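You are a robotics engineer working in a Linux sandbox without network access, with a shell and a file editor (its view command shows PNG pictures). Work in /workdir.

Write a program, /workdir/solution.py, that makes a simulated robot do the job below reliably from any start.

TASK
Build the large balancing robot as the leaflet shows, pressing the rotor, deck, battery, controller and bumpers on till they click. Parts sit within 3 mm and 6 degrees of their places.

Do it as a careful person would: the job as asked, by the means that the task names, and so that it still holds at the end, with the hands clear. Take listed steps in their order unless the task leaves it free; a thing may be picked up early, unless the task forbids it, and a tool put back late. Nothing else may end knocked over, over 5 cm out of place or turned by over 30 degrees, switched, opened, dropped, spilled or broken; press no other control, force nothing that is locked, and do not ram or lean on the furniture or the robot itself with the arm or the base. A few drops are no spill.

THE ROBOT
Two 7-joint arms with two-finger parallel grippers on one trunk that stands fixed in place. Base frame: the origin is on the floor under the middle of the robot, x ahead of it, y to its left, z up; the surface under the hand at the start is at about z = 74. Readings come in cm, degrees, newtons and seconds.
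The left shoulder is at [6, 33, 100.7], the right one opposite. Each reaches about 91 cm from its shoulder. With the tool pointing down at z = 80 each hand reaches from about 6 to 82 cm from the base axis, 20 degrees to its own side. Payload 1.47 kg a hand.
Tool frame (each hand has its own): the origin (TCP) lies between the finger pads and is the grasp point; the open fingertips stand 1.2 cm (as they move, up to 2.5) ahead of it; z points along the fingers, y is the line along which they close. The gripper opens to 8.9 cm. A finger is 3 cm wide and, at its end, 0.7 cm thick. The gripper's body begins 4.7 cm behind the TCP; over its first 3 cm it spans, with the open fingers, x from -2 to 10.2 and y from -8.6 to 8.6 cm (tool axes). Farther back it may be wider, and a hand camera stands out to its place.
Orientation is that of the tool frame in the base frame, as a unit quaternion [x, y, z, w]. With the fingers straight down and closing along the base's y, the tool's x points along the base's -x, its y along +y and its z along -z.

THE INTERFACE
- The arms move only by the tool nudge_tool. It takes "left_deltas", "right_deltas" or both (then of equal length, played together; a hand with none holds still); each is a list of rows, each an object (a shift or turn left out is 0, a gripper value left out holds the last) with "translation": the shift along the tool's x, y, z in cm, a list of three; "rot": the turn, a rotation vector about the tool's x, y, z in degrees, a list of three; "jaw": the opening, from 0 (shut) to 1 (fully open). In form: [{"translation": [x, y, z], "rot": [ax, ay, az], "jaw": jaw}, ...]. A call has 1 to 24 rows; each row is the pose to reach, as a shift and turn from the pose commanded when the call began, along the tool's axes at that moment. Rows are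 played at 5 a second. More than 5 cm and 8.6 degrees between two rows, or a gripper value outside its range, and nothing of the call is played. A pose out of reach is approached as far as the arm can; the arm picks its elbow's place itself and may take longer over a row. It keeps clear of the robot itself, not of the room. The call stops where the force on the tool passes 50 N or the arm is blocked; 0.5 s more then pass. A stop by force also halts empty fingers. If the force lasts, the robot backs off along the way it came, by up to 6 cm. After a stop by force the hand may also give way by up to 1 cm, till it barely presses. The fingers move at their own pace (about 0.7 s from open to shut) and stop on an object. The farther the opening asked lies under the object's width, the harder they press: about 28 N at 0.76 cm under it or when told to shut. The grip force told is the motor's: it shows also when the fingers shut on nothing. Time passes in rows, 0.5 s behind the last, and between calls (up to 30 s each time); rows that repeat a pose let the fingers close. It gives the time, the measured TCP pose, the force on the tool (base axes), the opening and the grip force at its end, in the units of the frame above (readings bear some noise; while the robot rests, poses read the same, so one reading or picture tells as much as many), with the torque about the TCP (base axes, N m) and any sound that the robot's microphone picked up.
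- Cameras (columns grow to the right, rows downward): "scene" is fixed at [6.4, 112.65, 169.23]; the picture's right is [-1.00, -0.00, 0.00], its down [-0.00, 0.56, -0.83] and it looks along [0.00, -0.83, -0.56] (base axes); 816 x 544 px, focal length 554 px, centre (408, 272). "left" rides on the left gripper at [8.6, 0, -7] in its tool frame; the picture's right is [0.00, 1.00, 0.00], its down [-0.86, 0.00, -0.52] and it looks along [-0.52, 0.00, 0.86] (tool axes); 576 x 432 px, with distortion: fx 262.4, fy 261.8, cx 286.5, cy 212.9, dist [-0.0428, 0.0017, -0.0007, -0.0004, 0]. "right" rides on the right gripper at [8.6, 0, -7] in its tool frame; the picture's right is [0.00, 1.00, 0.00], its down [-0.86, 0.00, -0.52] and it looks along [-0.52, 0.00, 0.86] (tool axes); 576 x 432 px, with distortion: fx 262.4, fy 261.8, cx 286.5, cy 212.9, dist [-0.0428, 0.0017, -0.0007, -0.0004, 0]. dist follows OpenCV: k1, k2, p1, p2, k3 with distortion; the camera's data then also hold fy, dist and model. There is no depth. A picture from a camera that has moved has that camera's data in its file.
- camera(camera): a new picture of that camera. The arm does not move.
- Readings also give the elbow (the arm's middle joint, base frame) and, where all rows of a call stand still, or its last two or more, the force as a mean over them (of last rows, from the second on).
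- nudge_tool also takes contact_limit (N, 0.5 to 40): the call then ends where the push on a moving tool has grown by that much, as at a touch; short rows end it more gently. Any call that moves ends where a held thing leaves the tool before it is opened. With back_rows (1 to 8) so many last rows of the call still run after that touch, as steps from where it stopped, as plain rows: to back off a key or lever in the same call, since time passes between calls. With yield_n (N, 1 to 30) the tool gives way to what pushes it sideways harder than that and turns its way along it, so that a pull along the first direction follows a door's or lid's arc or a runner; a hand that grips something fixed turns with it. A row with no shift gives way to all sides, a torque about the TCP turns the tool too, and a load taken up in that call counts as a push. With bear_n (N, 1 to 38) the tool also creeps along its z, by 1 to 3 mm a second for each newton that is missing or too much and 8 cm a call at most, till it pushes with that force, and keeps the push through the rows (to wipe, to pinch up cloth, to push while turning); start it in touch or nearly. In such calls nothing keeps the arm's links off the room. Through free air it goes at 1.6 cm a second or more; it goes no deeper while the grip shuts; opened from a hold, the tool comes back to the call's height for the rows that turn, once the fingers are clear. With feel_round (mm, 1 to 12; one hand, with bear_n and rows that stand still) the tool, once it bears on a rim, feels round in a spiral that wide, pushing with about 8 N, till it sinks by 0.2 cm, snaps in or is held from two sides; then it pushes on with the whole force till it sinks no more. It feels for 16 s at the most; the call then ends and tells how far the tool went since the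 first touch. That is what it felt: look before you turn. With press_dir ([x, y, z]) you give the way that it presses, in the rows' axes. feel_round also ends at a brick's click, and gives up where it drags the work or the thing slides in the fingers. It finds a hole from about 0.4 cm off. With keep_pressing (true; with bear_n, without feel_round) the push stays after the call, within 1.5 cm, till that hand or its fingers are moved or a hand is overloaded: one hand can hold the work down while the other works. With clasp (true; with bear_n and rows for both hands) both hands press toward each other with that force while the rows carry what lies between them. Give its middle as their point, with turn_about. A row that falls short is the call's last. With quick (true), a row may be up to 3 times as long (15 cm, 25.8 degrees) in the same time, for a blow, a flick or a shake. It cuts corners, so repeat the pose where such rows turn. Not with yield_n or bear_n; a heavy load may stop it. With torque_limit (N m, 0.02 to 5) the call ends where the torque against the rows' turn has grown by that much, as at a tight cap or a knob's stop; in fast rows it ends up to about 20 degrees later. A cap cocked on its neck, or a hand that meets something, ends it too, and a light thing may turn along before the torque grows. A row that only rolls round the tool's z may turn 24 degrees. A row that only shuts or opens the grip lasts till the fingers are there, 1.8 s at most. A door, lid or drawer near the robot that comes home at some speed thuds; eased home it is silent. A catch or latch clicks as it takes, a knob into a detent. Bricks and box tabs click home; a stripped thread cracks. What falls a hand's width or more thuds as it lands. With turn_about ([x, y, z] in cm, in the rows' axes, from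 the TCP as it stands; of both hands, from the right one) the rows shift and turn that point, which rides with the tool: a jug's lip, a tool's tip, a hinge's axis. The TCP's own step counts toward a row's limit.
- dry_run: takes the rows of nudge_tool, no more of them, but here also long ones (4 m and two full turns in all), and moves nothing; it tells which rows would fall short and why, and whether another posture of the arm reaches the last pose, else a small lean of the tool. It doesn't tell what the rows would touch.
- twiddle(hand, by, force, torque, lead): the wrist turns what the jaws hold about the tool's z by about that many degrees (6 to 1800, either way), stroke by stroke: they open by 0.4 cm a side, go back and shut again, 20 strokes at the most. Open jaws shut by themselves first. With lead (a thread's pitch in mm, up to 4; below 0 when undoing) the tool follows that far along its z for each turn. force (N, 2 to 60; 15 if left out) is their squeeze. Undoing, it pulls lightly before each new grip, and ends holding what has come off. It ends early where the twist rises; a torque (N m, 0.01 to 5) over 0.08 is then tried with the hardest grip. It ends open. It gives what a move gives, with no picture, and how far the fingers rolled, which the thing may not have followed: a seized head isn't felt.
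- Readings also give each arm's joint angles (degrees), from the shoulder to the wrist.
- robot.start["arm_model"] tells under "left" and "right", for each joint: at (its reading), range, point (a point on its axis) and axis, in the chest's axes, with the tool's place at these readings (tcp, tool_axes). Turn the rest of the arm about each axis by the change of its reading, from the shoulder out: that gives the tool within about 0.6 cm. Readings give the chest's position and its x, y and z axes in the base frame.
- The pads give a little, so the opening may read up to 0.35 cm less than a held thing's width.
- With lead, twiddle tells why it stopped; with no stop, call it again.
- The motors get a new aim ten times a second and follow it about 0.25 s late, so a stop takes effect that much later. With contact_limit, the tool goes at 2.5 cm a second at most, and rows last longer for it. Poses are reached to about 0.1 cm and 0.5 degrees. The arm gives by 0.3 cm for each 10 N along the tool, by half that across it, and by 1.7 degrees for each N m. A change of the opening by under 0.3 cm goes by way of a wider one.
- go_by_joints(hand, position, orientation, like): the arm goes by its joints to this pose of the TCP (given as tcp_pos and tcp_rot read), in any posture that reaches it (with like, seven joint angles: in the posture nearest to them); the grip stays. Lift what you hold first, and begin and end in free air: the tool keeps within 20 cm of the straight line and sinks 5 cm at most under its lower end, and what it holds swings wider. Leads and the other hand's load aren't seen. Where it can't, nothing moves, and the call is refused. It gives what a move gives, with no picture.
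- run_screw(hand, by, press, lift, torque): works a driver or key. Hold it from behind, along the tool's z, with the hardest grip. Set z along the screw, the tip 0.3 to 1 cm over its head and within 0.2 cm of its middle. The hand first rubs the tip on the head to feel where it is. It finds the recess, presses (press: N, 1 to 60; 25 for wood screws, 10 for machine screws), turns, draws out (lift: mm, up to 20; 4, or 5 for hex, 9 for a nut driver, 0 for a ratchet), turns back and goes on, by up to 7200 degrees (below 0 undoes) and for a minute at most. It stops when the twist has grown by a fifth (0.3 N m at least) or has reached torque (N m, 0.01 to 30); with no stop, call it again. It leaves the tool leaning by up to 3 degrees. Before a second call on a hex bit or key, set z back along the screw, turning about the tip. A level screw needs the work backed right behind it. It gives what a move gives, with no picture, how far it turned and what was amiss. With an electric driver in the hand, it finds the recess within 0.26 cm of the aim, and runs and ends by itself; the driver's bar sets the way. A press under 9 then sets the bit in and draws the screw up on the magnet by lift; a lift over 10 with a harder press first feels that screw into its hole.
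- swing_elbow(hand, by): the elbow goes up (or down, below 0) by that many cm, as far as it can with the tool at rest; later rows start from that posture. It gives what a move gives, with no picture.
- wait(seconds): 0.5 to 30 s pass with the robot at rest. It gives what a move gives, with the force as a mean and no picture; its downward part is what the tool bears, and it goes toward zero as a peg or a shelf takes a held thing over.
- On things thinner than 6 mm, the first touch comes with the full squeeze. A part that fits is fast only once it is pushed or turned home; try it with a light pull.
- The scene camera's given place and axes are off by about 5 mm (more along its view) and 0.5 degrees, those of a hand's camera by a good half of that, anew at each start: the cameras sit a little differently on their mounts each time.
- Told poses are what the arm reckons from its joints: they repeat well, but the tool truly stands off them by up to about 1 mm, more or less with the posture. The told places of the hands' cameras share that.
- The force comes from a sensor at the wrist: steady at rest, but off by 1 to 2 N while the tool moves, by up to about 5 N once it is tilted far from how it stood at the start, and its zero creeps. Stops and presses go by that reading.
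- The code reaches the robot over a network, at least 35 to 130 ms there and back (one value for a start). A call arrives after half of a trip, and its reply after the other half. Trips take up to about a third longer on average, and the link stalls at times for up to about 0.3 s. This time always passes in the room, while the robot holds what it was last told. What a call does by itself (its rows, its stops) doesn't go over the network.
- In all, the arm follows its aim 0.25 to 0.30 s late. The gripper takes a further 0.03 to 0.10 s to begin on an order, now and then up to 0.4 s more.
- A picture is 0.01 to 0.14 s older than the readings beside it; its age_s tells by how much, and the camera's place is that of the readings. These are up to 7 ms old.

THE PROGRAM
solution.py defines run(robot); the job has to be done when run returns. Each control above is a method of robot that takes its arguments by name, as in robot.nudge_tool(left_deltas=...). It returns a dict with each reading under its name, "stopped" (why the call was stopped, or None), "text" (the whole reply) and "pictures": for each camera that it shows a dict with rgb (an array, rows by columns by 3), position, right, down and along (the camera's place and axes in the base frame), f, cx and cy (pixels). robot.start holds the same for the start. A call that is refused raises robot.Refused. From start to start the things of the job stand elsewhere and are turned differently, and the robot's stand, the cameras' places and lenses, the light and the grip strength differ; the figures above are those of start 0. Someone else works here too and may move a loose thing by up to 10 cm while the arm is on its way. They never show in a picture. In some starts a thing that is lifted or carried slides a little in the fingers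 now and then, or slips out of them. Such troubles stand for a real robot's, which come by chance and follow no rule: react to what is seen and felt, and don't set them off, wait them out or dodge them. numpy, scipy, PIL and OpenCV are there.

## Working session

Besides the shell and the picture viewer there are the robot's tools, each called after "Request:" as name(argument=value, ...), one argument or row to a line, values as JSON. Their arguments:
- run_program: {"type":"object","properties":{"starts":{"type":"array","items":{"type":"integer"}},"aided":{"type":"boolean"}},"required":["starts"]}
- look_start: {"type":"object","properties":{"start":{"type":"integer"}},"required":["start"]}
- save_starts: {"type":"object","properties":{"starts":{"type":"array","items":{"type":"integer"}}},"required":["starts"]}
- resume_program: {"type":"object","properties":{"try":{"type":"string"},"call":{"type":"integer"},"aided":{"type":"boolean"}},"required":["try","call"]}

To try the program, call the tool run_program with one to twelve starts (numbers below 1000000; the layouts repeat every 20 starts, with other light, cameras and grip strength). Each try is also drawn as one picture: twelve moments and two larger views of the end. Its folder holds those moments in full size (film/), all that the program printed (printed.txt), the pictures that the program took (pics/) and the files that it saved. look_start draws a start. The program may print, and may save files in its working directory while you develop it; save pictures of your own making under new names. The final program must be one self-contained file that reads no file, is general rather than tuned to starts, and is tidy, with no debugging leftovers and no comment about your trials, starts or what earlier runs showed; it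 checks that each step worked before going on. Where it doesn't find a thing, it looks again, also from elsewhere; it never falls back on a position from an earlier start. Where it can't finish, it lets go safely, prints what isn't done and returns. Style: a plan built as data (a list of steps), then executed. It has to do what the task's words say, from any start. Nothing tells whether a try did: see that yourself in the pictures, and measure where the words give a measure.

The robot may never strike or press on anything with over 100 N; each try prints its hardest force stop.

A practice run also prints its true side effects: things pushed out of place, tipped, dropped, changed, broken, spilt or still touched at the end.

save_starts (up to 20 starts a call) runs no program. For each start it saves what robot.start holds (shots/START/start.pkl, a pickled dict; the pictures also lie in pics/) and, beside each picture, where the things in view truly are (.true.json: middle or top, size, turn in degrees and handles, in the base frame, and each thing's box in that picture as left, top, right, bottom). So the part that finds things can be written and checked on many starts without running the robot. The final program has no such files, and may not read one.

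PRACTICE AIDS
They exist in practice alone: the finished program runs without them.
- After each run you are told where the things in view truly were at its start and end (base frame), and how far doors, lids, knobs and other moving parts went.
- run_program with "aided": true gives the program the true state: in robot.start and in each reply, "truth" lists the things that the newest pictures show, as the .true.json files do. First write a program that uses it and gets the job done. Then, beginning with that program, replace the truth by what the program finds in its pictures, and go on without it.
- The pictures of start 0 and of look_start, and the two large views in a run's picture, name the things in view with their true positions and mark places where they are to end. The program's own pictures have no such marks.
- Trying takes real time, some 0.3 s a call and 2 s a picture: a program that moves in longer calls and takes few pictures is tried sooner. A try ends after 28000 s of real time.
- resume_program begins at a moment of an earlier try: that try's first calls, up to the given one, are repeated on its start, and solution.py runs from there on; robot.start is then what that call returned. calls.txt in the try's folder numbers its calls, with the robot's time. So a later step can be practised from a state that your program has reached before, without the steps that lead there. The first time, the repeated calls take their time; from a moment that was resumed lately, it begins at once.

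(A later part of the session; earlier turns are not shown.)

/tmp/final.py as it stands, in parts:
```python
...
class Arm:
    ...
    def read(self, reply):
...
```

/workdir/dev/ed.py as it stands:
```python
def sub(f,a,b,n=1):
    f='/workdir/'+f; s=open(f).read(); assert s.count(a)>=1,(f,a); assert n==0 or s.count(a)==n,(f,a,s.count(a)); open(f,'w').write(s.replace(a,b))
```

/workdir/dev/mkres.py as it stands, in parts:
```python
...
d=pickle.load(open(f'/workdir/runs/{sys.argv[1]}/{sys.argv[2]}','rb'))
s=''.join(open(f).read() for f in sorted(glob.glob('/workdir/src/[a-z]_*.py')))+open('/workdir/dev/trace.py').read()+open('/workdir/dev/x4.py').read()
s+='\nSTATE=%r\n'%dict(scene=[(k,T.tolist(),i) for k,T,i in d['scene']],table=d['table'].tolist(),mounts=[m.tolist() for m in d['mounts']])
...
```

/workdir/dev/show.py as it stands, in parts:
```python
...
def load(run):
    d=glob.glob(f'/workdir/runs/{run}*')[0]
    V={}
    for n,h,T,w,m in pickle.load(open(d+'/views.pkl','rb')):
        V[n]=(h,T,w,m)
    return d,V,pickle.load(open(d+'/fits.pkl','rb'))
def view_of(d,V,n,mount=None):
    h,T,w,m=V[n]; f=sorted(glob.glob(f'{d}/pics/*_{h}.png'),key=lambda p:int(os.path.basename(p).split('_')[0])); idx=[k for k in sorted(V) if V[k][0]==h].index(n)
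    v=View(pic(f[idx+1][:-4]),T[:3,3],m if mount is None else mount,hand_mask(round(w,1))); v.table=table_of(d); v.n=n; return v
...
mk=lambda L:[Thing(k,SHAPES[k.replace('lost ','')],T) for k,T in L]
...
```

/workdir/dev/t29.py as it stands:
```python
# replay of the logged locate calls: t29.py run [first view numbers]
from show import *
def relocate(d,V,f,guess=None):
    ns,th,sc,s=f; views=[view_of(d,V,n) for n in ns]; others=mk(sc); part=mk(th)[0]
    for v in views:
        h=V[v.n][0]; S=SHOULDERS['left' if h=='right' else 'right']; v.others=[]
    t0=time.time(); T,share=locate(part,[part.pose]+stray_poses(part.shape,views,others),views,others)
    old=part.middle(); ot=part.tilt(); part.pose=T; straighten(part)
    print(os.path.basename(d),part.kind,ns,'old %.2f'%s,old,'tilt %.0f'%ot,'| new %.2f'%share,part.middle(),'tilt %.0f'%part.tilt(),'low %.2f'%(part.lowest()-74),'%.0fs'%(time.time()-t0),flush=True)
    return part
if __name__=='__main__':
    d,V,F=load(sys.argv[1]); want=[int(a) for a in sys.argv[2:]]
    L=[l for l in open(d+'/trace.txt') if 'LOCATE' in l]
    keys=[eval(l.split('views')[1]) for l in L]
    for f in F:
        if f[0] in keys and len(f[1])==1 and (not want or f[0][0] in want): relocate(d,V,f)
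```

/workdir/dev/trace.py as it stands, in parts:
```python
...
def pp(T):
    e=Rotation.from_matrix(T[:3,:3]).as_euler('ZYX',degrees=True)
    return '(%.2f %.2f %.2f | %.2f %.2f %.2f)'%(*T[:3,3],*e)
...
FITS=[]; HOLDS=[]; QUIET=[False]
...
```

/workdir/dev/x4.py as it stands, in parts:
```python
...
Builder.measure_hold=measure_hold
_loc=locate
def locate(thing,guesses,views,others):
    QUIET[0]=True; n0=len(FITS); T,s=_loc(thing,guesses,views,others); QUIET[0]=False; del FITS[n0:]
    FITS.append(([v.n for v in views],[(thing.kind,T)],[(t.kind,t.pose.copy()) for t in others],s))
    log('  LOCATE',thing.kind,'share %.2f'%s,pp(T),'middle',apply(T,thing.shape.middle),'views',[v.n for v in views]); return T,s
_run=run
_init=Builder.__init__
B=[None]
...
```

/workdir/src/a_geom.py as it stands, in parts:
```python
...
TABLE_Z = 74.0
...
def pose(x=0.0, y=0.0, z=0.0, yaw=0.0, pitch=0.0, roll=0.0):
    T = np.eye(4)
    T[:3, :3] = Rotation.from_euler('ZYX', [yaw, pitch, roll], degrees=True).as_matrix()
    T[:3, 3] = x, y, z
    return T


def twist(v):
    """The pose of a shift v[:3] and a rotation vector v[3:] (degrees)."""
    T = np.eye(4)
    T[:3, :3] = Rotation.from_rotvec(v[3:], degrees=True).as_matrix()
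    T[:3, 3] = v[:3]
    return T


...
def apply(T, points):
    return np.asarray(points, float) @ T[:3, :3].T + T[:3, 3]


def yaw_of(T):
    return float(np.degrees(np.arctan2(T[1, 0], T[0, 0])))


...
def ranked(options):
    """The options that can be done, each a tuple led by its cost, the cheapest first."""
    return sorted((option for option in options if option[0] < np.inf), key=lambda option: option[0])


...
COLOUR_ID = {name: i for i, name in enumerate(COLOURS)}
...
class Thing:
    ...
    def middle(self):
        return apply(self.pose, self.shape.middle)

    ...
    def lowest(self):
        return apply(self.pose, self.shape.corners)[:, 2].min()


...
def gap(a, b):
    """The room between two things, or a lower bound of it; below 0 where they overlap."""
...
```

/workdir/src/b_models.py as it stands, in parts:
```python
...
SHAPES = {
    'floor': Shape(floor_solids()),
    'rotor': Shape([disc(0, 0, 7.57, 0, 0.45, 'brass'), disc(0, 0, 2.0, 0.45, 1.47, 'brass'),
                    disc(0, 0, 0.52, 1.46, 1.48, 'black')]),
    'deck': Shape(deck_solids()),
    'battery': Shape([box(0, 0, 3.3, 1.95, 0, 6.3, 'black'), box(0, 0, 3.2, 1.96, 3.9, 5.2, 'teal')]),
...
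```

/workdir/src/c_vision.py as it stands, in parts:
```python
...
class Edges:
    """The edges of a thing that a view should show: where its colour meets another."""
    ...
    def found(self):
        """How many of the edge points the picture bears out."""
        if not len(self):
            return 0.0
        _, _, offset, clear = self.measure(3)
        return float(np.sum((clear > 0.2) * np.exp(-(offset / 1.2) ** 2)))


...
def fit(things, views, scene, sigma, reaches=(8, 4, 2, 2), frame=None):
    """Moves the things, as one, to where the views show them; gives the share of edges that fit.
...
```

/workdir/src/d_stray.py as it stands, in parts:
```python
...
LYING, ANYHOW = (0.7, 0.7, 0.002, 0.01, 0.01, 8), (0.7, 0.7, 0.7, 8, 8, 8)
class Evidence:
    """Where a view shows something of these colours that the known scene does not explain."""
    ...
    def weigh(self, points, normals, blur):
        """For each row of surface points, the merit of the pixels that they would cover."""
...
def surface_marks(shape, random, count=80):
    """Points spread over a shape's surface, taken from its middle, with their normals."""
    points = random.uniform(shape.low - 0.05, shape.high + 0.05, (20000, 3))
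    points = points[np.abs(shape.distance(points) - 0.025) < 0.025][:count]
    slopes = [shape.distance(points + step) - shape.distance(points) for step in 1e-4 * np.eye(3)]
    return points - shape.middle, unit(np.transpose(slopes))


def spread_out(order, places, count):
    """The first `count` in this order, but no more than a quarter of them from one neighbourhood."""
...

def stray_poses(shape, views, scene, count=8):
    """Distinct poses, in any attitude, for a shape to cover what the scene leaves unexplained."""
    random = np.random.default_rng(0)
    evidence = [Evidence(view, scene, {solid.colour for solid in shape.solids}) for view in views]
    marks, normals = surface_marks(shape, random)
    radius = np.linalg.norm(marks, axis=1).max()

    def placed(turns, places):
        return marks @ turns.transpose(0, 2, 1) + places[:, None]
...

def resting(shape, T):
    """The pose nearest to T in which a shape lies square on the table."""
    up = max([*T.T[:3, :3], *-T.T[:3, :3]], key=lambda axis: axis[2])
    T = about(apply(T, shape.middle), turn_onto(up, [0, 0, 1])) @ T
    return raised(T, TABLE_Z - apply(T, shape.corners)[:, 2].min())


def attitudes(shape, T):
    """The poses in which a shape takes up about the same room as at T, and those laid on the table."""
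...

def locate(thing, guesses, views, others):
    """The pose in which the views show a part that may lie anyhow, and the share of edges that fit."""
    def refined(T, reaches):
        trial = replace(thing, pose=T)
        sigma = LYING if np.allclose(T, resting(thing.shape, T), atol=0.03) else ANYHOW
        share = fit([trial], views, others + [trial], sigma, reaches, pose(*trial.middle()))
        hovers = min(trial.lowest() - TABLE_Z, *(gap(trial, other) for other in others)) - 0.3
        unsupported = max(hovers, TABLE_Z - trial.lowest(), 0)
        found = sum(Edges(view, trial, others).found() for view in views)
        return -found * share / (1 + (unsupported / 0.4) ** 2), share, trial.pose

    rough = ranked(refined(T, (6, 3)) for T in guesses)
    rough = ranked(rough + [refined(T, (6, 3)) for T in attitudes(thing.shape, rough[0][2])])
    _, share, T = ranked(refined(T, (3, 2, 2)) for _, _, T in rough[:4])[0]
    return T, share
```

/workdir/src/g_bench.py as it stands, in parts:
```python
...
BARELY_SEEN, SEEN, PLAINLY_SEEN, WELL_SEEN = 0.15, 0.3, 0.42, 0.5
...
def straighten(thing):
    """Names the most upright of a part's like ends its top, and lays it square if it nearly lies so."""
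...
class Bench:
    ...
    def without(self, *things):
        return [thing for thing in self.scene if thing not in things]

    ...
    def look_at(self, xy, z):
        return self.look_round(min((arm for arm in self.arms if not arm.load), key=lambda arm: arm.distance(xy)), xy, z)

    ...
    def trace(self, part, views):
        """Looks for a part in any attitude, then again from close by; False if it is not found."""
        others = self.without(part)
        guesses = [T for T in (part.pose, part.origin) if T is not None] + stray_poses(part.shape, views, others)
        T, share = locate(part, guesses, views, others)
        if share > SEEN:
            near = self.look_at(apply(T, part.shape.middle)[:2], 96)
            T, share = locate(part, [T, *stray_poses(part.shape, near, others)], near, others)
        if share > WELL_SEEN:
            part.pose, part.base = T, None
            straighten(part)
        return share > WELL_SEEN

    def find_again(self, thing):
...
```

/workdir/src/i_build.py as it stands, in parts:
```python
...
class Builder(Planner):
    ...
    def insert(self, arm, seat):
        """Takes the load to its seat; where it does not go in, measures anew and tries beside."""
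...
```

View /workdir/v/m.png

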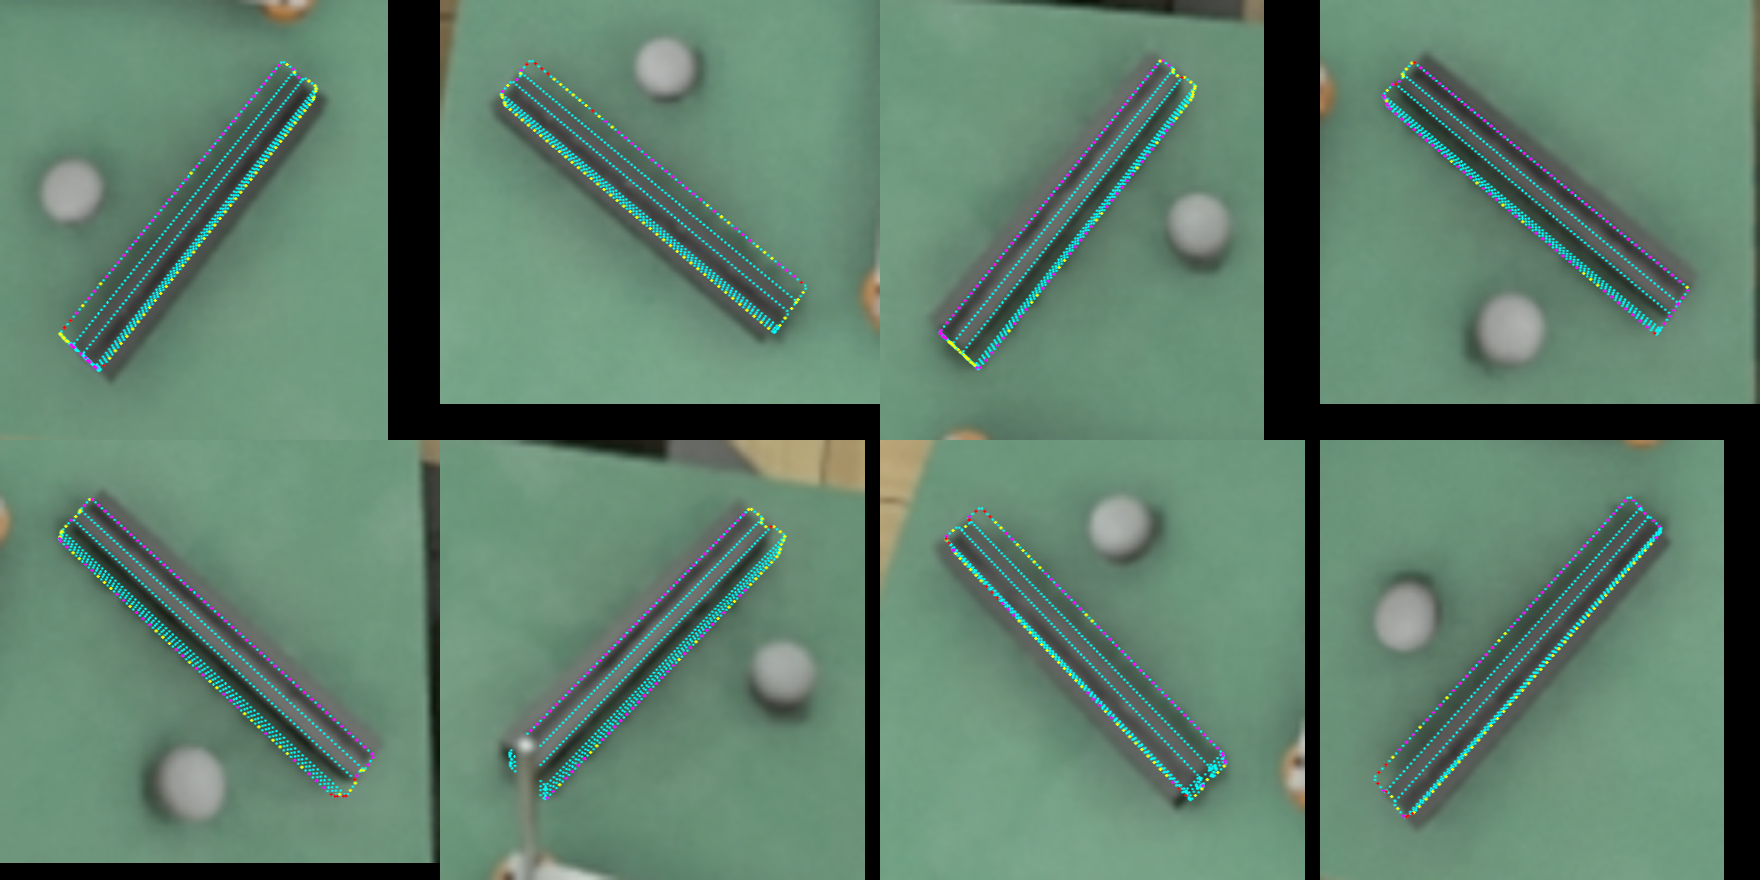

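```bash
cd /workdir/dev; cat > o_tmp.py <<'E'
from t29 import *
d,V,F=load('031_start204')
for key in [246,248,250,252],[238,240,242,244]:
    f=[f for f in F if f[0]==key][-1]
    T=pickle.load(open('/tmp/post.pkl','rb')); others=mk(f[2]); views=[view_of(d,V,n) for n in key]
    for s in np.arange(-0.9,0.5,0.15):
        p=Thing('post',SHAPES['post'],pose(0.563*s,0.826*s)@T); p.pose=resting(p.shape,p.pose)
        f0=sum(Edges(v,p,others).found() for v in views)/sum(len(Edges(v,p,others)) for v in views)
        sh=fit([p],views,others+[p],LYING,(3,2,2),pose(*p.middle()))
        m=np.mean([Evidence(v,others,{COLOUR_ID['black']}).merit.mean() for v in views[:0]] or [0])
        print('%.2f start share %.2f -> %.2f'%(s,f0,sh),p.middle(),'%.1f'%yaw_of(p.pose))
E
python o_tmp.py; sed -n 1,60p ../src/d_find.py
```

```text
-0.90 start share 0.18 -> 0.61 [35.523  7.522 74.785] -124.4
-0.75 start share 0.33 -> 0.61 [35.523  7.522 74.785] -124.4
-0.60 start share 0.59 -> 0.61 [35.523  7.522 74.785] -124.4
-0.45 start share 0.48 -> 0.61 [35.523  7.522 74.785] -124.4
-0.30 start share 0.27 -> 0.61 [35.523  7.522 74.785] -124.4
-0.15 start share 0.40 -> 0.62 [35.863  7.983 74.785] -124.4
0.00 start share 0.62 -> 0.62 [35.863  7.983 74.785] -124.4
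0.15 start share 0.52 -> 0.62 [35.863  7.983 74.785] -124.4
0.30 start share 0.31 -> 0.62 [35.862  7.983 74.785] -124.4
0.45 start share 0.14 -> 0.62 [35.863  7.983 74.785] -124.4
-0.90 start share 0.12 -> 0.60 [35.54   7.532 74.785] -124.5
-0.75 start share 0.26 -> 0.60 [35.54   7.532 74.785] -124.5
-0.60 start share 0.57 -> 0.60 [35.54   7.532 74.785] -124.5
-0.45 start share 0.48 -> 0.61 [35.539  7.533 74.785] -124.5
-0.30 start share 0.25 -> 0.55 [35.759  7.838 74.785] -121.1
-0.15 start share 0.34 -> 0.73 [35.954  7.966 74.785] -124.6
0.00 start share 0.68 -> 0.73 [35.954  7.966 74.785] -124.6
0.15 start share 0.61 -> 0.73 [35.952  7.968 74.785] -124.6
0.30 start share 0.23 -> 0.73 [35.954  7.966 74.785] -124.6
0.45 start share 0.07 -> 0.73 [35.954  7.966 74.785] -124.6


# ---------------------------------------------------------------- finding things on the table

CELL = 0.35
GRID = np.stack(np.meshgrid(np.arange(14, 92, CELL), np.arange(-66, 76, CELL), indexing='ij'), -1)
ON_TABLE = (1.0, 1.0, 0.01, 0.02, 0.02, 8.0)


def tones(rgb):
    """Log brightness, redness and blueness."""
    r, g, b = np.moveaxis(np.log(np.maximum(rgb, 0) + 12), -1, 0)
    return np.stack([(r + g + b) / 3, r - g, b - g], -1)


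def likeness(rgb, colour):
    """How much each pixel looks like a colour of the palette, from 0 to 1."""
    return np.exp(-0.5 * np.sum(((tones(rgb) - tones(PALETTE[colour])) / SPREAD[colour]) ** 2, -1))


def ground(thing):
    """The place on the table under a thing."""
    return pose(*thing.pose[:2, 3], TABLE_Z)


def covered(points, margin=0.0):
    """The cells of the grid that lie within the convex hull of these points, or near it."""
    outside = np.ones(GRID.shape[:2], np.uint8)
    cells = np.round((points[:, :2] - GRID[0, 0]) / CELL).astype(np.int32)
    cv2.fillConvexPoly(outside, cv2.convexHull(np.fliplr(cells).copy()), 0)
    return cv2.distanceTransform(outside, cv2.DIST_L2, 3) * CELL <= margin


def sketch(things):
    """The things from above, with cuts through them and a ring of table: spots by colour and height."""
    centre = ground(things[0])[:3, 3]
    corners = np.concatenate([apply(thing.pose, thing.shape.corners) for thing in things]) - centre
    xs, ys = (np.arange(corners[:, k].min() - 1.5, corners[:, k].max() + 1.5, CELL / 2) for k in (0, 1))
    spots = np.stack(np.meshgrid(xs, ys, indexing='ij'), -1)
    rays = unit(np.c_[spots.reshape(-1, 2), np.full(spots.size // 2, -1e4)])
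    depth, colour = (a.reshape(spots.shape[:2]) for a in cast(things, centre + [0, 0, 1e4], rays))
    height = np.where(np.isfinite(depth), 1e4 + depth * rays[:, 2].reshape(depth.shape), 0).round()
    apart = cv2.distanceTransform((colour == COLOUR_ID['table']).astype(np.uint8), cv2.DIST_L2, 3) * CELL / 2
    usable = ((apart == 0) & (height <= 15)) | ((apart > 0.4) & (apart < 1.4))
    marks = [np.c_[spots[usable], height[usable], colour[usable]]]
    for thing, z in itertools.product(things, (1, 7)):
        points = np.c_[spots[height > z + 2], np.full(np.sum(height > z + 2), z)]
        for solid in thing.shape.solids:
            cut = points[solid.distance(apply(inv(thing.pose), points + centre)) < 0]
            marks.append(np.c_[cut, np.full(len(cut), solid.colour)])
    marks = np.concatenate(marks)
    layers = {}
    for c in set(marks[:, 3].astype(int)) - {COLOUR_ID['unsure']}:
        chosen = marks[marks[:, 3] == c]
        if len(chosen) > 0.2 * np.sqrt(colour.size):
            for z in np.unique(chosen[:, 2]):
                layers[c, z] = chosen[chosen[:, 2] == z, :2], 1 / len(chosen)
    return layers
```

```bash
cd /workdir; python - <<'E'
s=open('src/d_stray.py').read()
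i=s.index('def stray_poses('); j=s.index('def resting('); k=s.index('def locate(')
mid=s[j:k]
new='''class Search:
    """A search of some views for a part that may lie anyhow among the other things."""

    def __init__(self, part, views, others):
        self.part, self.views, self.others, self.random = part, views, others, np.random.default_rng(0)
        self.evidence = [Evidence(view, others, {solid.colour for solid in part.shape.solids}) for view in views]
        self.marks, self.normals = surface_marks(part.shape, self.random)

    def placed(self, turns, places):
        return self.marks @ turns.transpose(0, 2, 1) + places[:, None]

    def cover(self, turns, places, blur):
        """How well the part, turned so and with its middle at these places, covers what is unexplained."""
        points, normals = self.placed(turns, places), self.normals @ turns.transpose(0, 2, 1)
        sunk = np.maximum(TABLE_Z - points[..., 2].min(1), 0)
        return np.mean([one.weigh(points, normals, blur) for one in self.evidence], 0) - 0.1 * sunk

    def rough_poses(self, count=8):
        """Distinct poses that cover much, bred from many random ones."""
        random, radius = self.random, np.linalg.norm(self.marks, axis=1).max()
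        seeds = np.concatenate([one.seeds(8000 // len(self.views), random) for one in self.evidence])
        turns = Rotation.random(len(seeds), random).as_matrix()
        places = seeds - np.einsum('nij,nj->ni', turns, random.choice(self.marks, len(seeds)))
        for keep, stride in (1500, 1.0), (600, 0.6), (300, 0.4), (150, 0.25), (100, 0.12):
            best = self.cover(turns, places, 2.5 * stride)
            order = spread_out(np.argsort(-best), places, keep)
            turns, places, best = turns[order], places[order], best[order]
            for _ in range(25):
                steps = random.normal(0, stride, (2, len(best), 3))
                trial = Rotation.from_rotvec(steps[0] / radius).as_matrix() @ turns, places + steps[1]
                score = self.cover(*trial, 2.5 * stride)
                better = score > best
                turns[better], places[better], best[better] = trial[0][better], trial[1][better], score[better]
        found, clouds = [], self.placed(turns, places)
        for k in np.argsort(-best):
            if all(cdist(clouds[k], clouds[other]).min(1).mean() > 0.25 + 0.1 * radius for other in found):
                found.append(k)
        return [twist(np.r_[places[k], Rotation.from_matrix(turns[k]).as_rotvec(degrees=True)])
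                @ pose(*-self.part.shape.middle) for k in spread_out(found, places, count)]

    def refined(self, T, reaches):
        """Fits the part's edges from T; gives a cost, the share of edges that fit and the pose."""
        trial = replace(self.part, pose=T)
        sigma = LYING if np.allclose(T, resting(trial.shape, T), atol=0.03) else ANYHOW
        share = fit([trial], self.views, self.others + [trial], sigma, reaches, pose(*trial.middle()))
        hovers = min(trial.lowest() - TABLE_Z, *(gap(trial, other) for other in self.others)) - 0.3
        unsupported = max(hovers, TABLE_Z - trial.lowest(), 0)
        found = sum(Edges(view, trial, self.others).found() for view in self.views)
        cover = self.cover(trial.pose[None, :3, :3], trial.middle()[None], 0.3)[0]
        return -found * share * np.exp(3 * cover) / (1 + (unsupported / 0.4) ** 2), share, trial.pose

    def locate(self, guesses):
        """The pose in which the views show the part, and the share of its edges that fit there."""
        shape, rough = self.part.shape, self.rough_poses()
        fits = ranked([self.refined(T, (6, 3)) for T in guesses + rough]
                      + [self.refined(resting(shape, T), (2, 2)) for T in rough[:3]])
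        fits = ranked(fits + [self.refined(T, (6, 3)) for T in attitudes(shape, fits[0][2])])
        _, share, T = ranked(self.refined(T, (3, 2, 2)) for _, _, T in fits[:4])[0]
        return T, share
'''
open('src/d_stray.py','w').write(s[:i]+mid+new)
import sys; sys.path.insert(0,'dev')
from ed import sub
sub('src/g_bench.py','''        others = self.without(part)
        guesses = [T for T in (part.pose, part.origin) if T is not None] + stray_poses(part.shape, views, others)
        T, share = locate(part, guesses, views, others)
        if share > SEEN:
            near = self.look_at(apply(T, part.shape.middle)[:2], 96)
            T, share = locate(part, [T, *stray_poses(part.shape, near, others)], near, others)
        if share > WELL_SEEN:
            part.pose, part.base = T, None
            straighten(part)
        return share > WELL_SEEN
''','''        others, before = self.without(part), part.pose
        T, share = Search(part, views, others).locate([T for T in (before, part.origin) if T is not None])
        if share > SEEN:
            part.pose = T
            T, share = Search(part, self.look_at(part.middle()[:2], 96), others).locate([T])
        if share <= WELL_SEEN:
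            part.pose = before
            return False
        part.pose, part.base = T, None
        straighten(part)
        return True
''')
sub('dev/x4.py','''_loc=locate
def locate(thing,guesses,views,others):
    QUIET[0]=True; n0=len(FITS); T,s=_loc(thing,guesses,views,others);''','''_loc=Search.locate
def locate(self,guesses):
    thing,views,others=self.part,self.views,self.others
    QUIET[0]=True; n0=len(FITS); T,s=_loc(self,guesses);''')
sub('dev/x4.py','''_run=run
''','''Search.locate=locate
_run=run
''')
sub('dev/t29.py','''locate(part,[part.pose]+stray_poses(part.shape,views,others),views,others)''','''Search(part,views,others).locate([part.pose])''')
E
cd dev; for r in 020 021 027 030 031; do grep -c LOCATE ../runs/${r}_*/trace.txt; done | tr '\n' ' '; echo; (OMP_NUM_THREADS=1 timeout 200 python t29.py 031_start204 > /tmp/a.log 2>&1 &  OMP_NUM_THREADS=1 timeout 200 python t29.py 030_start72 742 > /tmp/b.log 2>&1;  wait); cat /tmp/a.log /tmp/b.log
```

```text
../runs/020_start21/trace.txt:0 ../runs/020_start35/trace.txt:4 ../runs/020_start39/trace.txt:2 ../runs/021_start44/trace.txt:18 ../runs/021_start47/trace.txt:22 ../runs/021_start49/trace.txt:22 ../runs/027_start28/trace.txt:0 ../runs/027_start30/trace.txt:0 ../runs/027_start31/trace.txt:6 ../runs/027_start32/trace.txt:0 ../runs/027_start34/trace.txt:0 ../runs/027_start37/trace.txt:0 ../runs/030_start58/trace.txt:40 ../runs/030_start62/trace.txt:58 ../runs/030_start63/trace.txt:12 ../runs/030_start65/trace.txt:0 ../runs/030_start72/trace.txt:21 ../runs/030_start76/trace.txt:32 ../runs/031_start202/trace.txt:0 ../runs/031_start204/trace.txt:4 ../runs/031_start205/trace.txt:2 ../runs/031_start206/trace.txt:0 ../runs/031_start207/trace.txt:4 ../runs/031_start209/trace.txt:0 
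031_start204 battery [111, 113, 115, 117] old 0.78 [62.9   10.846 74.975] tilt 90 | new 0.78 [62.896 10.846 74.98 ] tilt 90 low 0.00 5s
031_start204 battery [119, 121, 123, 125] old 0.63 [62.966 10.848 74.956] tilt 87 | new 0.62 [62.929 10.837 74.98 ] tilt 90 low 0.00 5s
031_start204 post [238, 240, 242, 244] old 0.74 [35.637  7.882 73.765] tilt 90 | new 0.72 [35.935  7.978 74.785] tilt 90 low 0.00 8s
031_start204 post [246, 248, 250, 252] old 0.70 [35.794  7.785 73.557] tilt 93 | new 0.61 [35.521  7.523 74.785] tilt 90 low 0.00 7s
030_start72 top [742, 744, 746, 748] old 0.88 [57.776  3.395 88.433] tilt 171 | new 0.89 [57.594  3.561 89.933] tilt 9 low 13.98 29s
```

```bash
cd /workdir/dev; cat > o_tmp.py <<'E'
from t29 import *
d,V,F=load('031_start204')
for key in [246,248,250,252],[238,240,242,244]:
    f=[f for f in F if f[0]==key][-1]
    T=pickle.load(open('/tmp/post.pkl','rb')); others=mk(f[2]); views=[view_of(d,V,n) for n in key]
    p=Thing('post',SHAPES['post'],T); S=Search(p,views,others)
    for s in (-0.6,0):
        c,sh,P=S.refined(resting(p.shape,pose(0.563*s,0.826*s)@T),(2,2)); print('%.0f %.2f'%(c,sh),apply(P,p.shape.middle),S.cover(P[None,:3,:3],apply(P,p.shape.middle)[None],0.3))
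    for P in S.rough_poses()[:4]: 
        c,sh,Q=S.refined(resting(p.shape,P),(2,2)); print('   rough',apply(P,p.shape.middle),pp(P),S.cover(P[None,:3,:3],apply(P,p.shape.middle)[None],0.3),'%.0f %.2f'%(c,sh),apply(Q,p.shape.middle))
E
export OMP_NUM_THREADS=1; (timeout 280 sh -c 'python t29.py 020_start35; python t29.py 020_start39; python t29.py 027_start31; python t29.py 031_start205; python t29.py 031_start207' > /tmp/a.log 2>&1 &) ; python o_tmp.py; timeout 200 python t29.py 021_start44; cat /tmp/a.log
```

```text
-296 0.61 [35.523  7.522 74.785] [0.208]
-249 0.62 [35.863  7.983 74.785] [0.138]
   rough [35.62   7.601 75.177] (30.71 11.14 75.03 | 51.88 59.14 87.30) [0.29] -332 0.60 [35.525  7.522 74.785]
   rough [55.383 16.483 80.166] (51.74 16.15 75.35 | 21.37 36.09 9.72) [0.034] -1 0.13 [55.959 16.313 80.05 ]
   rough [53.123 14.939 78.054] (58.48 16.39 80.46 | -61.88 27.26 116.61) [0.029] -0 0.00 [53.123 14.939 74.785]
   rough [29.873 10.906 75.233] (35.47 8.61 75.05 | 68.37 20.17 -88.13) [0.026] -24 0.24 [30.175 11.1   74.785]
-260 0.60 [35.54   7.532 74.785] [0.193]
-307 0.73 [35.952  7.967 74.785] [0.128]
   rough [35.747  7.579 75.165] (30.76 10.99 75.38 | 60.41 66.56 95.20) [0.27] -309 0.60 [35.548  7.527 74.785]
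   rough [55.17  10.067 76.044] (53.76 4.20 75.64 | -170.99 -80.05 67.22) [0.072] -0 0.00 [55.17  10.067 74.785]
   rough [55.977 12.996 75.757] (57.28 18.84 74.89 | 1.23 -58.75 73.96) [0.062] -0 0.03 [55.873 13.004 74.785]
   rough [41.568  5.459 75.314] (35.73 6.95 75.85 | 79.20 34.15 96.18) [0.051] -10 0.19 [42.407  5.257 74.785]
021_start44 deck [93, 95, 97, 99] old 0.86 [36.752 -3.344 74.789] tilt 2 | new 0.85 [36.739 -3.363 74.775] tilt 0 low 0.00 5s
021_start44 deck [101, 103, 105, 107] old 0.84 [36.756 -3.349 74.743] tilt 2 | new 0.83 [36.746 -3.359 74.775] tilt 0 low 0.00 5s
021_start44 controller [165, 167, 169, 171] old 0.58 [46.136 -3.263 75.293] tilt 7 | new 0.58 [46.136 -3.263 75.293] tilt 7 low 0.14 5s
021_start44 controller [173, 175, 177, 179] old 0.69 [46.079 -3.265 75.075] tilt 2 | new 0.69 [46.079 -3.265 75.01 ] tilt 0 low 0.00 6s
021_start44 post [217, 219, 221, 223] old 0.57 [53.951 28.992 76.388] tilt 94 | new 0.62 [53.912 28.995 76.192] tilt 86 low 0.98 8s
021_start44 post [225, 227, 229, 231] old 0.62 [54.05  28.992 76.243] tilt 89 | new 0.60 [54.054 28.985 76.247] tilt 89 low 1.34 7s
021_start44 post [306, 308, 310, 312] old 0.92 [45.856 26.352 81.298] tilt 0 | new 0.92 [45.856 26.352 81.297] tilt 0 low 1.24 7s
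021_start44 post [314, 316, 318, 320] old 0.92 [45.826 26.351 81.293] tilt 0 | new 0.92 [45.826 26.351 81.289] tilt 0 low 1.23 7s
021_start44 drive face [381, 383, 385, 387] old 0.82 [53.628 27.667 76.359] tilt 87 | new 0.82 [53.628 27.667 76.359] tilt 87 low 1.32 11s
021_start44 drive face [389, 391, 393, 395] old 0.86 [53.65  27.695 76.363] tilt 92 | new 0.86 [53.651 27.695 76.362] tilt 87 low 1.30 11s
021_start44 plain face [490, 492, 494, 496] old 0.91 [36.125 40.368 76.008] tilt 90 | new 0.91 [36.125 40.368 76.009] tilt 71 low -0.12 9s
021_start44 plain face [498, 500, 502, 504] old 0.93 [36.051 40.39  76.007] tilt 90 | new 0.93 [36.051 40.39  76.007] tilt 71 low -0.11 10s
021_start44 top [604, 606, 608, 610] old 0.96 [ 48.277 -13.364  75.011] tilt 180 | new 0.96 [ 48.277 -13.364  74.775] tilt 180 low 0.00 14s
021_start44 top [612, 614, 616, 618] old 0.96 [ 48.272 -13.396  74.985] tilt 180 | new 0.96 [ 48.272 -13.396  74.775] tilt 180 low 0.00 21s
021_start44 bumper [669, 671, 673, 675] old 0.62 [42.642  6.915 75.099] tilt 81 | new 0.64 [42.631  6.868 74.712] tilt 0 low 0.00 10s
021_start44 bumper [677, 679, 681, 683] old 0.66 [42.465  6.758 74.941] tilt 77 | new 0.57 [42.344  6.816 75.102] tilt 90 low 0.00 11s
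021_start44 bumper [718, 720, 722, 724] old 0.85 [ 68.461 -22.232  74.637] tilt 4 | new 0.86 [ 68.458 -22.243  74.712] tilt 0 low 0.00 8s
021_start44 bumper [726, 728, 730, 732] old 0.88 [ 68.458 -22.226  74.722] tilt 4 | new 0.89 [ 68.468 -22.223  74.712] tilt 0 low 0.00 8s
020_start35 rotor [44, 46, 48, 50] old 0.79 [33.775 -2.305 74.656] tilt 1 | new 0.79 [33.758 -2.302 74.74 ] tilt 0 low 0.00 5s
020_start35 rotor [53, 55, 57, 59] old 0.74 [33.766 -2.254 74.55 ] tilt 1 | new 0.68 [33.737 -2.255 74.74 ] tilt 0 low 0.00 6s
020_start35 battery [112, 114, 116, 118] old 0.79 [61.537  1.604 74.881] tilt 91 | new 0.78 [61.517  1.636 74.98 ] tilt 90 low 0.00 5s
020_start35 battery [120, 122, 124, 126] old 0.73 [61.501  1.557 74.918] tilt 89 | new 0.73 [61.486  1.555 74.98 ] tilt 90 low 0.00 5s
020_start39 top [393, 395, 397, 399] old 0.96 [65.334  6.111 75.908] tilt 5 | new 0.96 [65.334  6.111 75.908] tilt 5 low 0.29 14s
020_start39 top [401, 403, 405, 407] old 0.90 [65.318  6.059 75.941] tilt 5 | new 0.90 [65.318  6.059 75.941] tilt 5 low 0.31 22s
027_start31 bumper [73, 75, 77, 79] old 0.89 [ 52.513 -14.21   74.632] tilt 3 | new 0.87 [ 52.52  -14.204  74.712] tilt 0 low 0.00 9s
027_start31 bumper [81, 83, 85, 87] old 0.89 [ 52.519 -14.188  74.726] tilt 3 | new 0.90 [ 52.525 -14.185  74.712] tilt 0 low 0.00 9s
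027_start31 drive face [338, 340, 342, 344] old 0.71 [44.393 31.319 81.24 ] tilt 89 | new 0.71 [44.394 31.32  81.239] tilt 2 low 1.16 15s
027_start31 drive face [346, 348, 350, 352] old 0.69 [44.384 31.341 81.185] tilt 178 | new 0.69 [44.384 31.341 81.185] tilt 2 low 1.14 20s
027_start31 plain face [418, 420, 422, 424] old 0.70 [40.272 33.809 82.519] tilt 13 | new 0.70 [40.272 33.809 82.519] tilt 13 low 1.29 9s
027_start31 plain face [426, 428, 430, 432] old 0.67 [40.259 33.837 82.534] tilt 103 | new 0.67 [40.259 33.836 82.532] tilt 13 low 1.30 9s
031_start205 top [337, 339, 341, 343] old 0.98 [ 53.589 -21.955  75.057] tilt 0 | new 0.98 [ 53.589 -21.955  75.058] tilt 0 low 0.24 15s
031_start205 top [345, 347, 349, 351] old 0.98 [ 53.612 -21.962  75.057] tilt 0 | new 0.98 [ 53.612 -21.962  75.057] tilt 0 low 0.25 22s
```

```bash
cd /workdir; grep -h "LOCATE" runs/02[0-9]_*/trace.txt runs/030_*/trace.txt | awk '{for(i=1;i<=NF;i++) if($i=="share") s=$(i+1); if (s<0.58) print}' | cut -c1-150 | head -50; cat /tmp/a.log | tail -4; grep -n "bumper" runs/031_start207/trace.txt | head -5; sed -n '/== MOVE bumper/,$p' runs/031_start207/trace.txt | grep -n "MOVE\|!!"
```

```text
  LOCATE post share 0.57 (52.95 23.04 76.81 | -148.01 84.01 131.68) middle [53.95 28.99 76.39] views [217, 219, 221, 223]
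  LOCATE deck share 0.44 (46.22 7.08 75.16 | -101.51 0.10 -4.92) middle [46.28  7.07 75.93] views [113, 115, 117, 119]
  LOCATE deck share 0.45 (46.23 7.09 75.16 | -101.52 0.41 -5.04) middle [46.29  7.07 75.93] views [140, 142, 144, 146]
  LOCATE deck share 0.35 (48.27 8.51 75.16 | 169.19 -6.07 -2.03) middle [48.34  8.46 75.93] views [149, 151, 153, 155, 158, 160, 162, 164]
  LOCATE post share 0.54 (74.16 10.96 74.72 | -103.86 -0.32 89.90) middle [68.28 12.41 74.73] views [421, 423, 425, 427]
  LOCATE plain face share 0.49 (38.46 33.57 87.83 | -76.56 0.64 177.35) middle [38.18 33.57 81.79] views [683, 685, 687, 689]
  LOCATE plain face share 0.52 (38.00 33.59 75.15 | 103.13 -0.33 1.31) middle [38.15 33.58 81.2 ] views [691, 693, 695, 697]
  LOCATE plain face share 0.51 (37.88 33.56 75.75 | -76.45 0.72 -2.75) middle [38.18 33.55 81.8 ] views [710, 712, 714, 716]
  LOCATE plain face share 0.50 (39.52 27.66 81.15 | -1.84 -88.65 -74.92) middle [38.14 33.55 81.19] views [718, 720, 722, 724]
  LOCATE plain face share 0.44 (38.32 33.42 87.37 | 104.50 -1.49 -176.43) middle [37.92 33.48 81.34] views [737, 739, 741, 743]
  LOCATE plain face share 0.37 (36.37 39.36 80.42 | 115.87 88.58 -168.84) middle [37.9  33.51 80.27] views [745, 747, 749, 751]
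  LOCATE plain face share 0.46 (38.68 33.48 75.18 | -75.63 0.28 1.67) middle [38.52 33.41 81.23] views [772, 774, 776, 778]
  LOCATE plain face share 0.47 (40.02 27.58 81.17 | 27.66 88.25 -76.74) middle [38.51 33.44 81.22] views [798, 800, 802, 804]
  LOCATE plain face share 0.57 (36.58 38.73 81.20 | 173.32 -87.00 -68.78) middle [38.1  32.87 81.31] views [812, 814, 816, 818]
  LOCATE plain face share 0.57 (37.34 33.26 87.29 | -75.04 -0.82 -173.14) middle [38.06 33.36 81.28] views [1022, 1024, 1026, 1028]
  LOCATE post share 0.30 (57.94 0.91 74.24 | -88.46 -85.38 -6.58) middle [58.47  6.92 74.73] views [342, 344, 346, 348]
  LOCATE post share 0.44 (57.83 1.04 74.47 | -9.62 -0.74 -87.08) middle [58.83  7.   74.78] views [350, 352, 354, 356]
  LOCATE post share 0.27 (55.20 -7.52 78.06 | 173.17 7.41 82.71) middle [55.81 -1.55 78.82] views [360, 362, 364, 366, 369, 371, 373, 375]
  LOCATE post share 0.15 (54.94 15.65 80.94 | 131.81 63.04 -149.01) middle [55.7  10.13 78.59] views [378, 380, 382, 384, 387, 389, 391, 393]
  LOCATE battery share 0.28 (56.35 6.38 75.25 | -17.53 4.95 -88.56) middle [57.31  9.38 75.33] views [170, 172, 174, 176]
  LOCATE battery share 0.36 (56.23 12.93 76.73 | 12.55 20.52 87.26) middle [56.96  9.87 76.87] views [180, 182, 184, 186, 189, 191, 193, 195]
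  LOCATE plain face share 0.21 (58.04 2.95 79.78 | 54.07 -18.68 -103.02) middle [53.52  6.76 78.49] views [609, 611, 613, 615]
  LOCATE plain face share 0.35 (50.05 11.71 75.57 | 40.66 10.54 89.42) middle [54.    7.13 75.63] views [619, 621, 623, 625, 628, 630, 632, 634]
  LOCATE plain face share 0.36 (49.35 11.25 75.44 | 43.61 5.69 90.71) middle [53.51  6.86 75.36] views [637, 639, 641, 643]
  LOCATE plain face share 0.26 (57.38 9.72 80.11 | -42.26 -0.48 113.98) middle [53.68  5.61 77.65] views [647, 649, 651, 653, 656, 658, 660, 662]
  LOCATE controller share 0.32 (33.09 -7.62 75.96 | -0.40 -6.90 -127.78) middle [33.17 -6.82 75.35] views [242, 244, 246, 248]
031_start207 drive face [225, 227, 229, 231] old 0.79 [53.509 41.965 81.291] tilt 2 | new 0.79 [53.509 41.965 81.291] tilt 2 low 1.24 14s
031_start207 drive face [233, 235, 237, 239] old 0.78 [53.523 41.952 81.217] tilt 178 | new 0.78 [53.523 41.952 81.217] tilt 2 low 1.18 17s
031_start207 bumper [568, 570, 572, 574] old 0.74 [38.227  0.084 74.6  ] tilt 5 | new 0.78 [38.222  0.073 74.712] tilt 0 low 0.00 7s
031_start207 bumper [576, 578, 580, 582] old 0.72 [38.218  0.069 74.685] tilt 3 | new 0.73 [38.222  0.066 74.712] tilt 0 low 0.00 8s
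49:  found bumper share 0.76 (67.58 -34.17 74.00 | -98.67 0.00 -0.00) scores [0.79 0.79 0.78 0.51 0.47 0.43 0.42 0.8 ]
50:  found bumper share 0.68 (62.46 -23.18 74.00 | -105.18 0.00 0.00) scores [0.79 0.78 0.51 0.47 0.43 0.42 0.42 0.79]
51:  found bumper share 0.68 (63.28 -9.27 74.00 | -99.71 0.00 0.00) scores [0.78 0.51 0.47 0.43 0.42 0.42 0.42 0.79]
52:  found bumper share 0.65 (40.30 -25.65 74.00 | -114.88 -0.00 -0.00) scores [0.51 0.47 0.43 0.42 0.42 0.42 0.41 0.78]
562:== MOVE bumper right from (40.30 -25.65 74.00 | -114.88 -0.00 -0.00) grip (-0.00 0.00 2.65 | 120.00 0.00 180.00) w 2.19 seat (6.50 -6.50 13.98 | -60.00 0.00 0.00) real 1777
1:== MOVE bumper right from (40.30 -25.65 74.00 | -114.88 -0.00 -0.00) grip (-0.00 0.00 2.65 | 120.00 0.00 180.00) w 2.19 seat (6.50 -6.50 13.98 | -60.00 0.00 0.00) real 1777
25:== MOVE bumper right from (62.46 -23.18 74.00 | -105.18 0.00 0.00) grip (0.00 0.00 2.65 | 90.00 0.00 180.00) w 2.19 seat (-6.50 -6.50 13.98 | 0.00 0.00 0.00) real 1847
49:== MOVE bumper right from (67.58 -34.17 74.00 | -98.67 0.00 -0.00) grip (0.00 0.00 2.65 | 90.00 0.00 180.00) w 2.19 seat (-6.50 6.50 13.98 | 0.00 0.00 0.00) real 1915
183:!!  Setback the bumper does not go into its seat
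199:== MOVE bumper right from (31.97 -52.03 103.56 | -126.22 -0.03 0.09) grip (0.00 -0.01 2.41 | 90.00 0.20 180.00) w 2.13 spot (37.80 0.50 74.07 | 30.00 0.00 0.00) real 3492
208:!!  Setback the bumper may not stand upright
236:== MOVE bumper left from (38.22 0.07 74.00 | -47.66 0.00 0.00) grip (0.00 -0.00 2.65 | -60.00 0.00 180.00) w 2.19 seat (-6.50 6.50 13.98 | 90.00 0.00 0.00) real 3582
260:== MOVE bumper right from (63.22 -9.20 74.00 | -97.25 0.00 0.00) grip (0.00 0.00 2.50 | 90.00 0.00 180.00) w 2.19 spot (38.85 -0.55 74.00 | 30.00 0.00 0.00) real 3658
280:== MOVE bumper left from (38.89 -0.49 74.00 | 29.90 0.00 0.00) grip (-0.00 -0.00 2.65 | -150.00 0.00 -180.00) w 2.19 seat (6.50 6.50 13.98 | 180.00 0.00 0.00) real 3708
```

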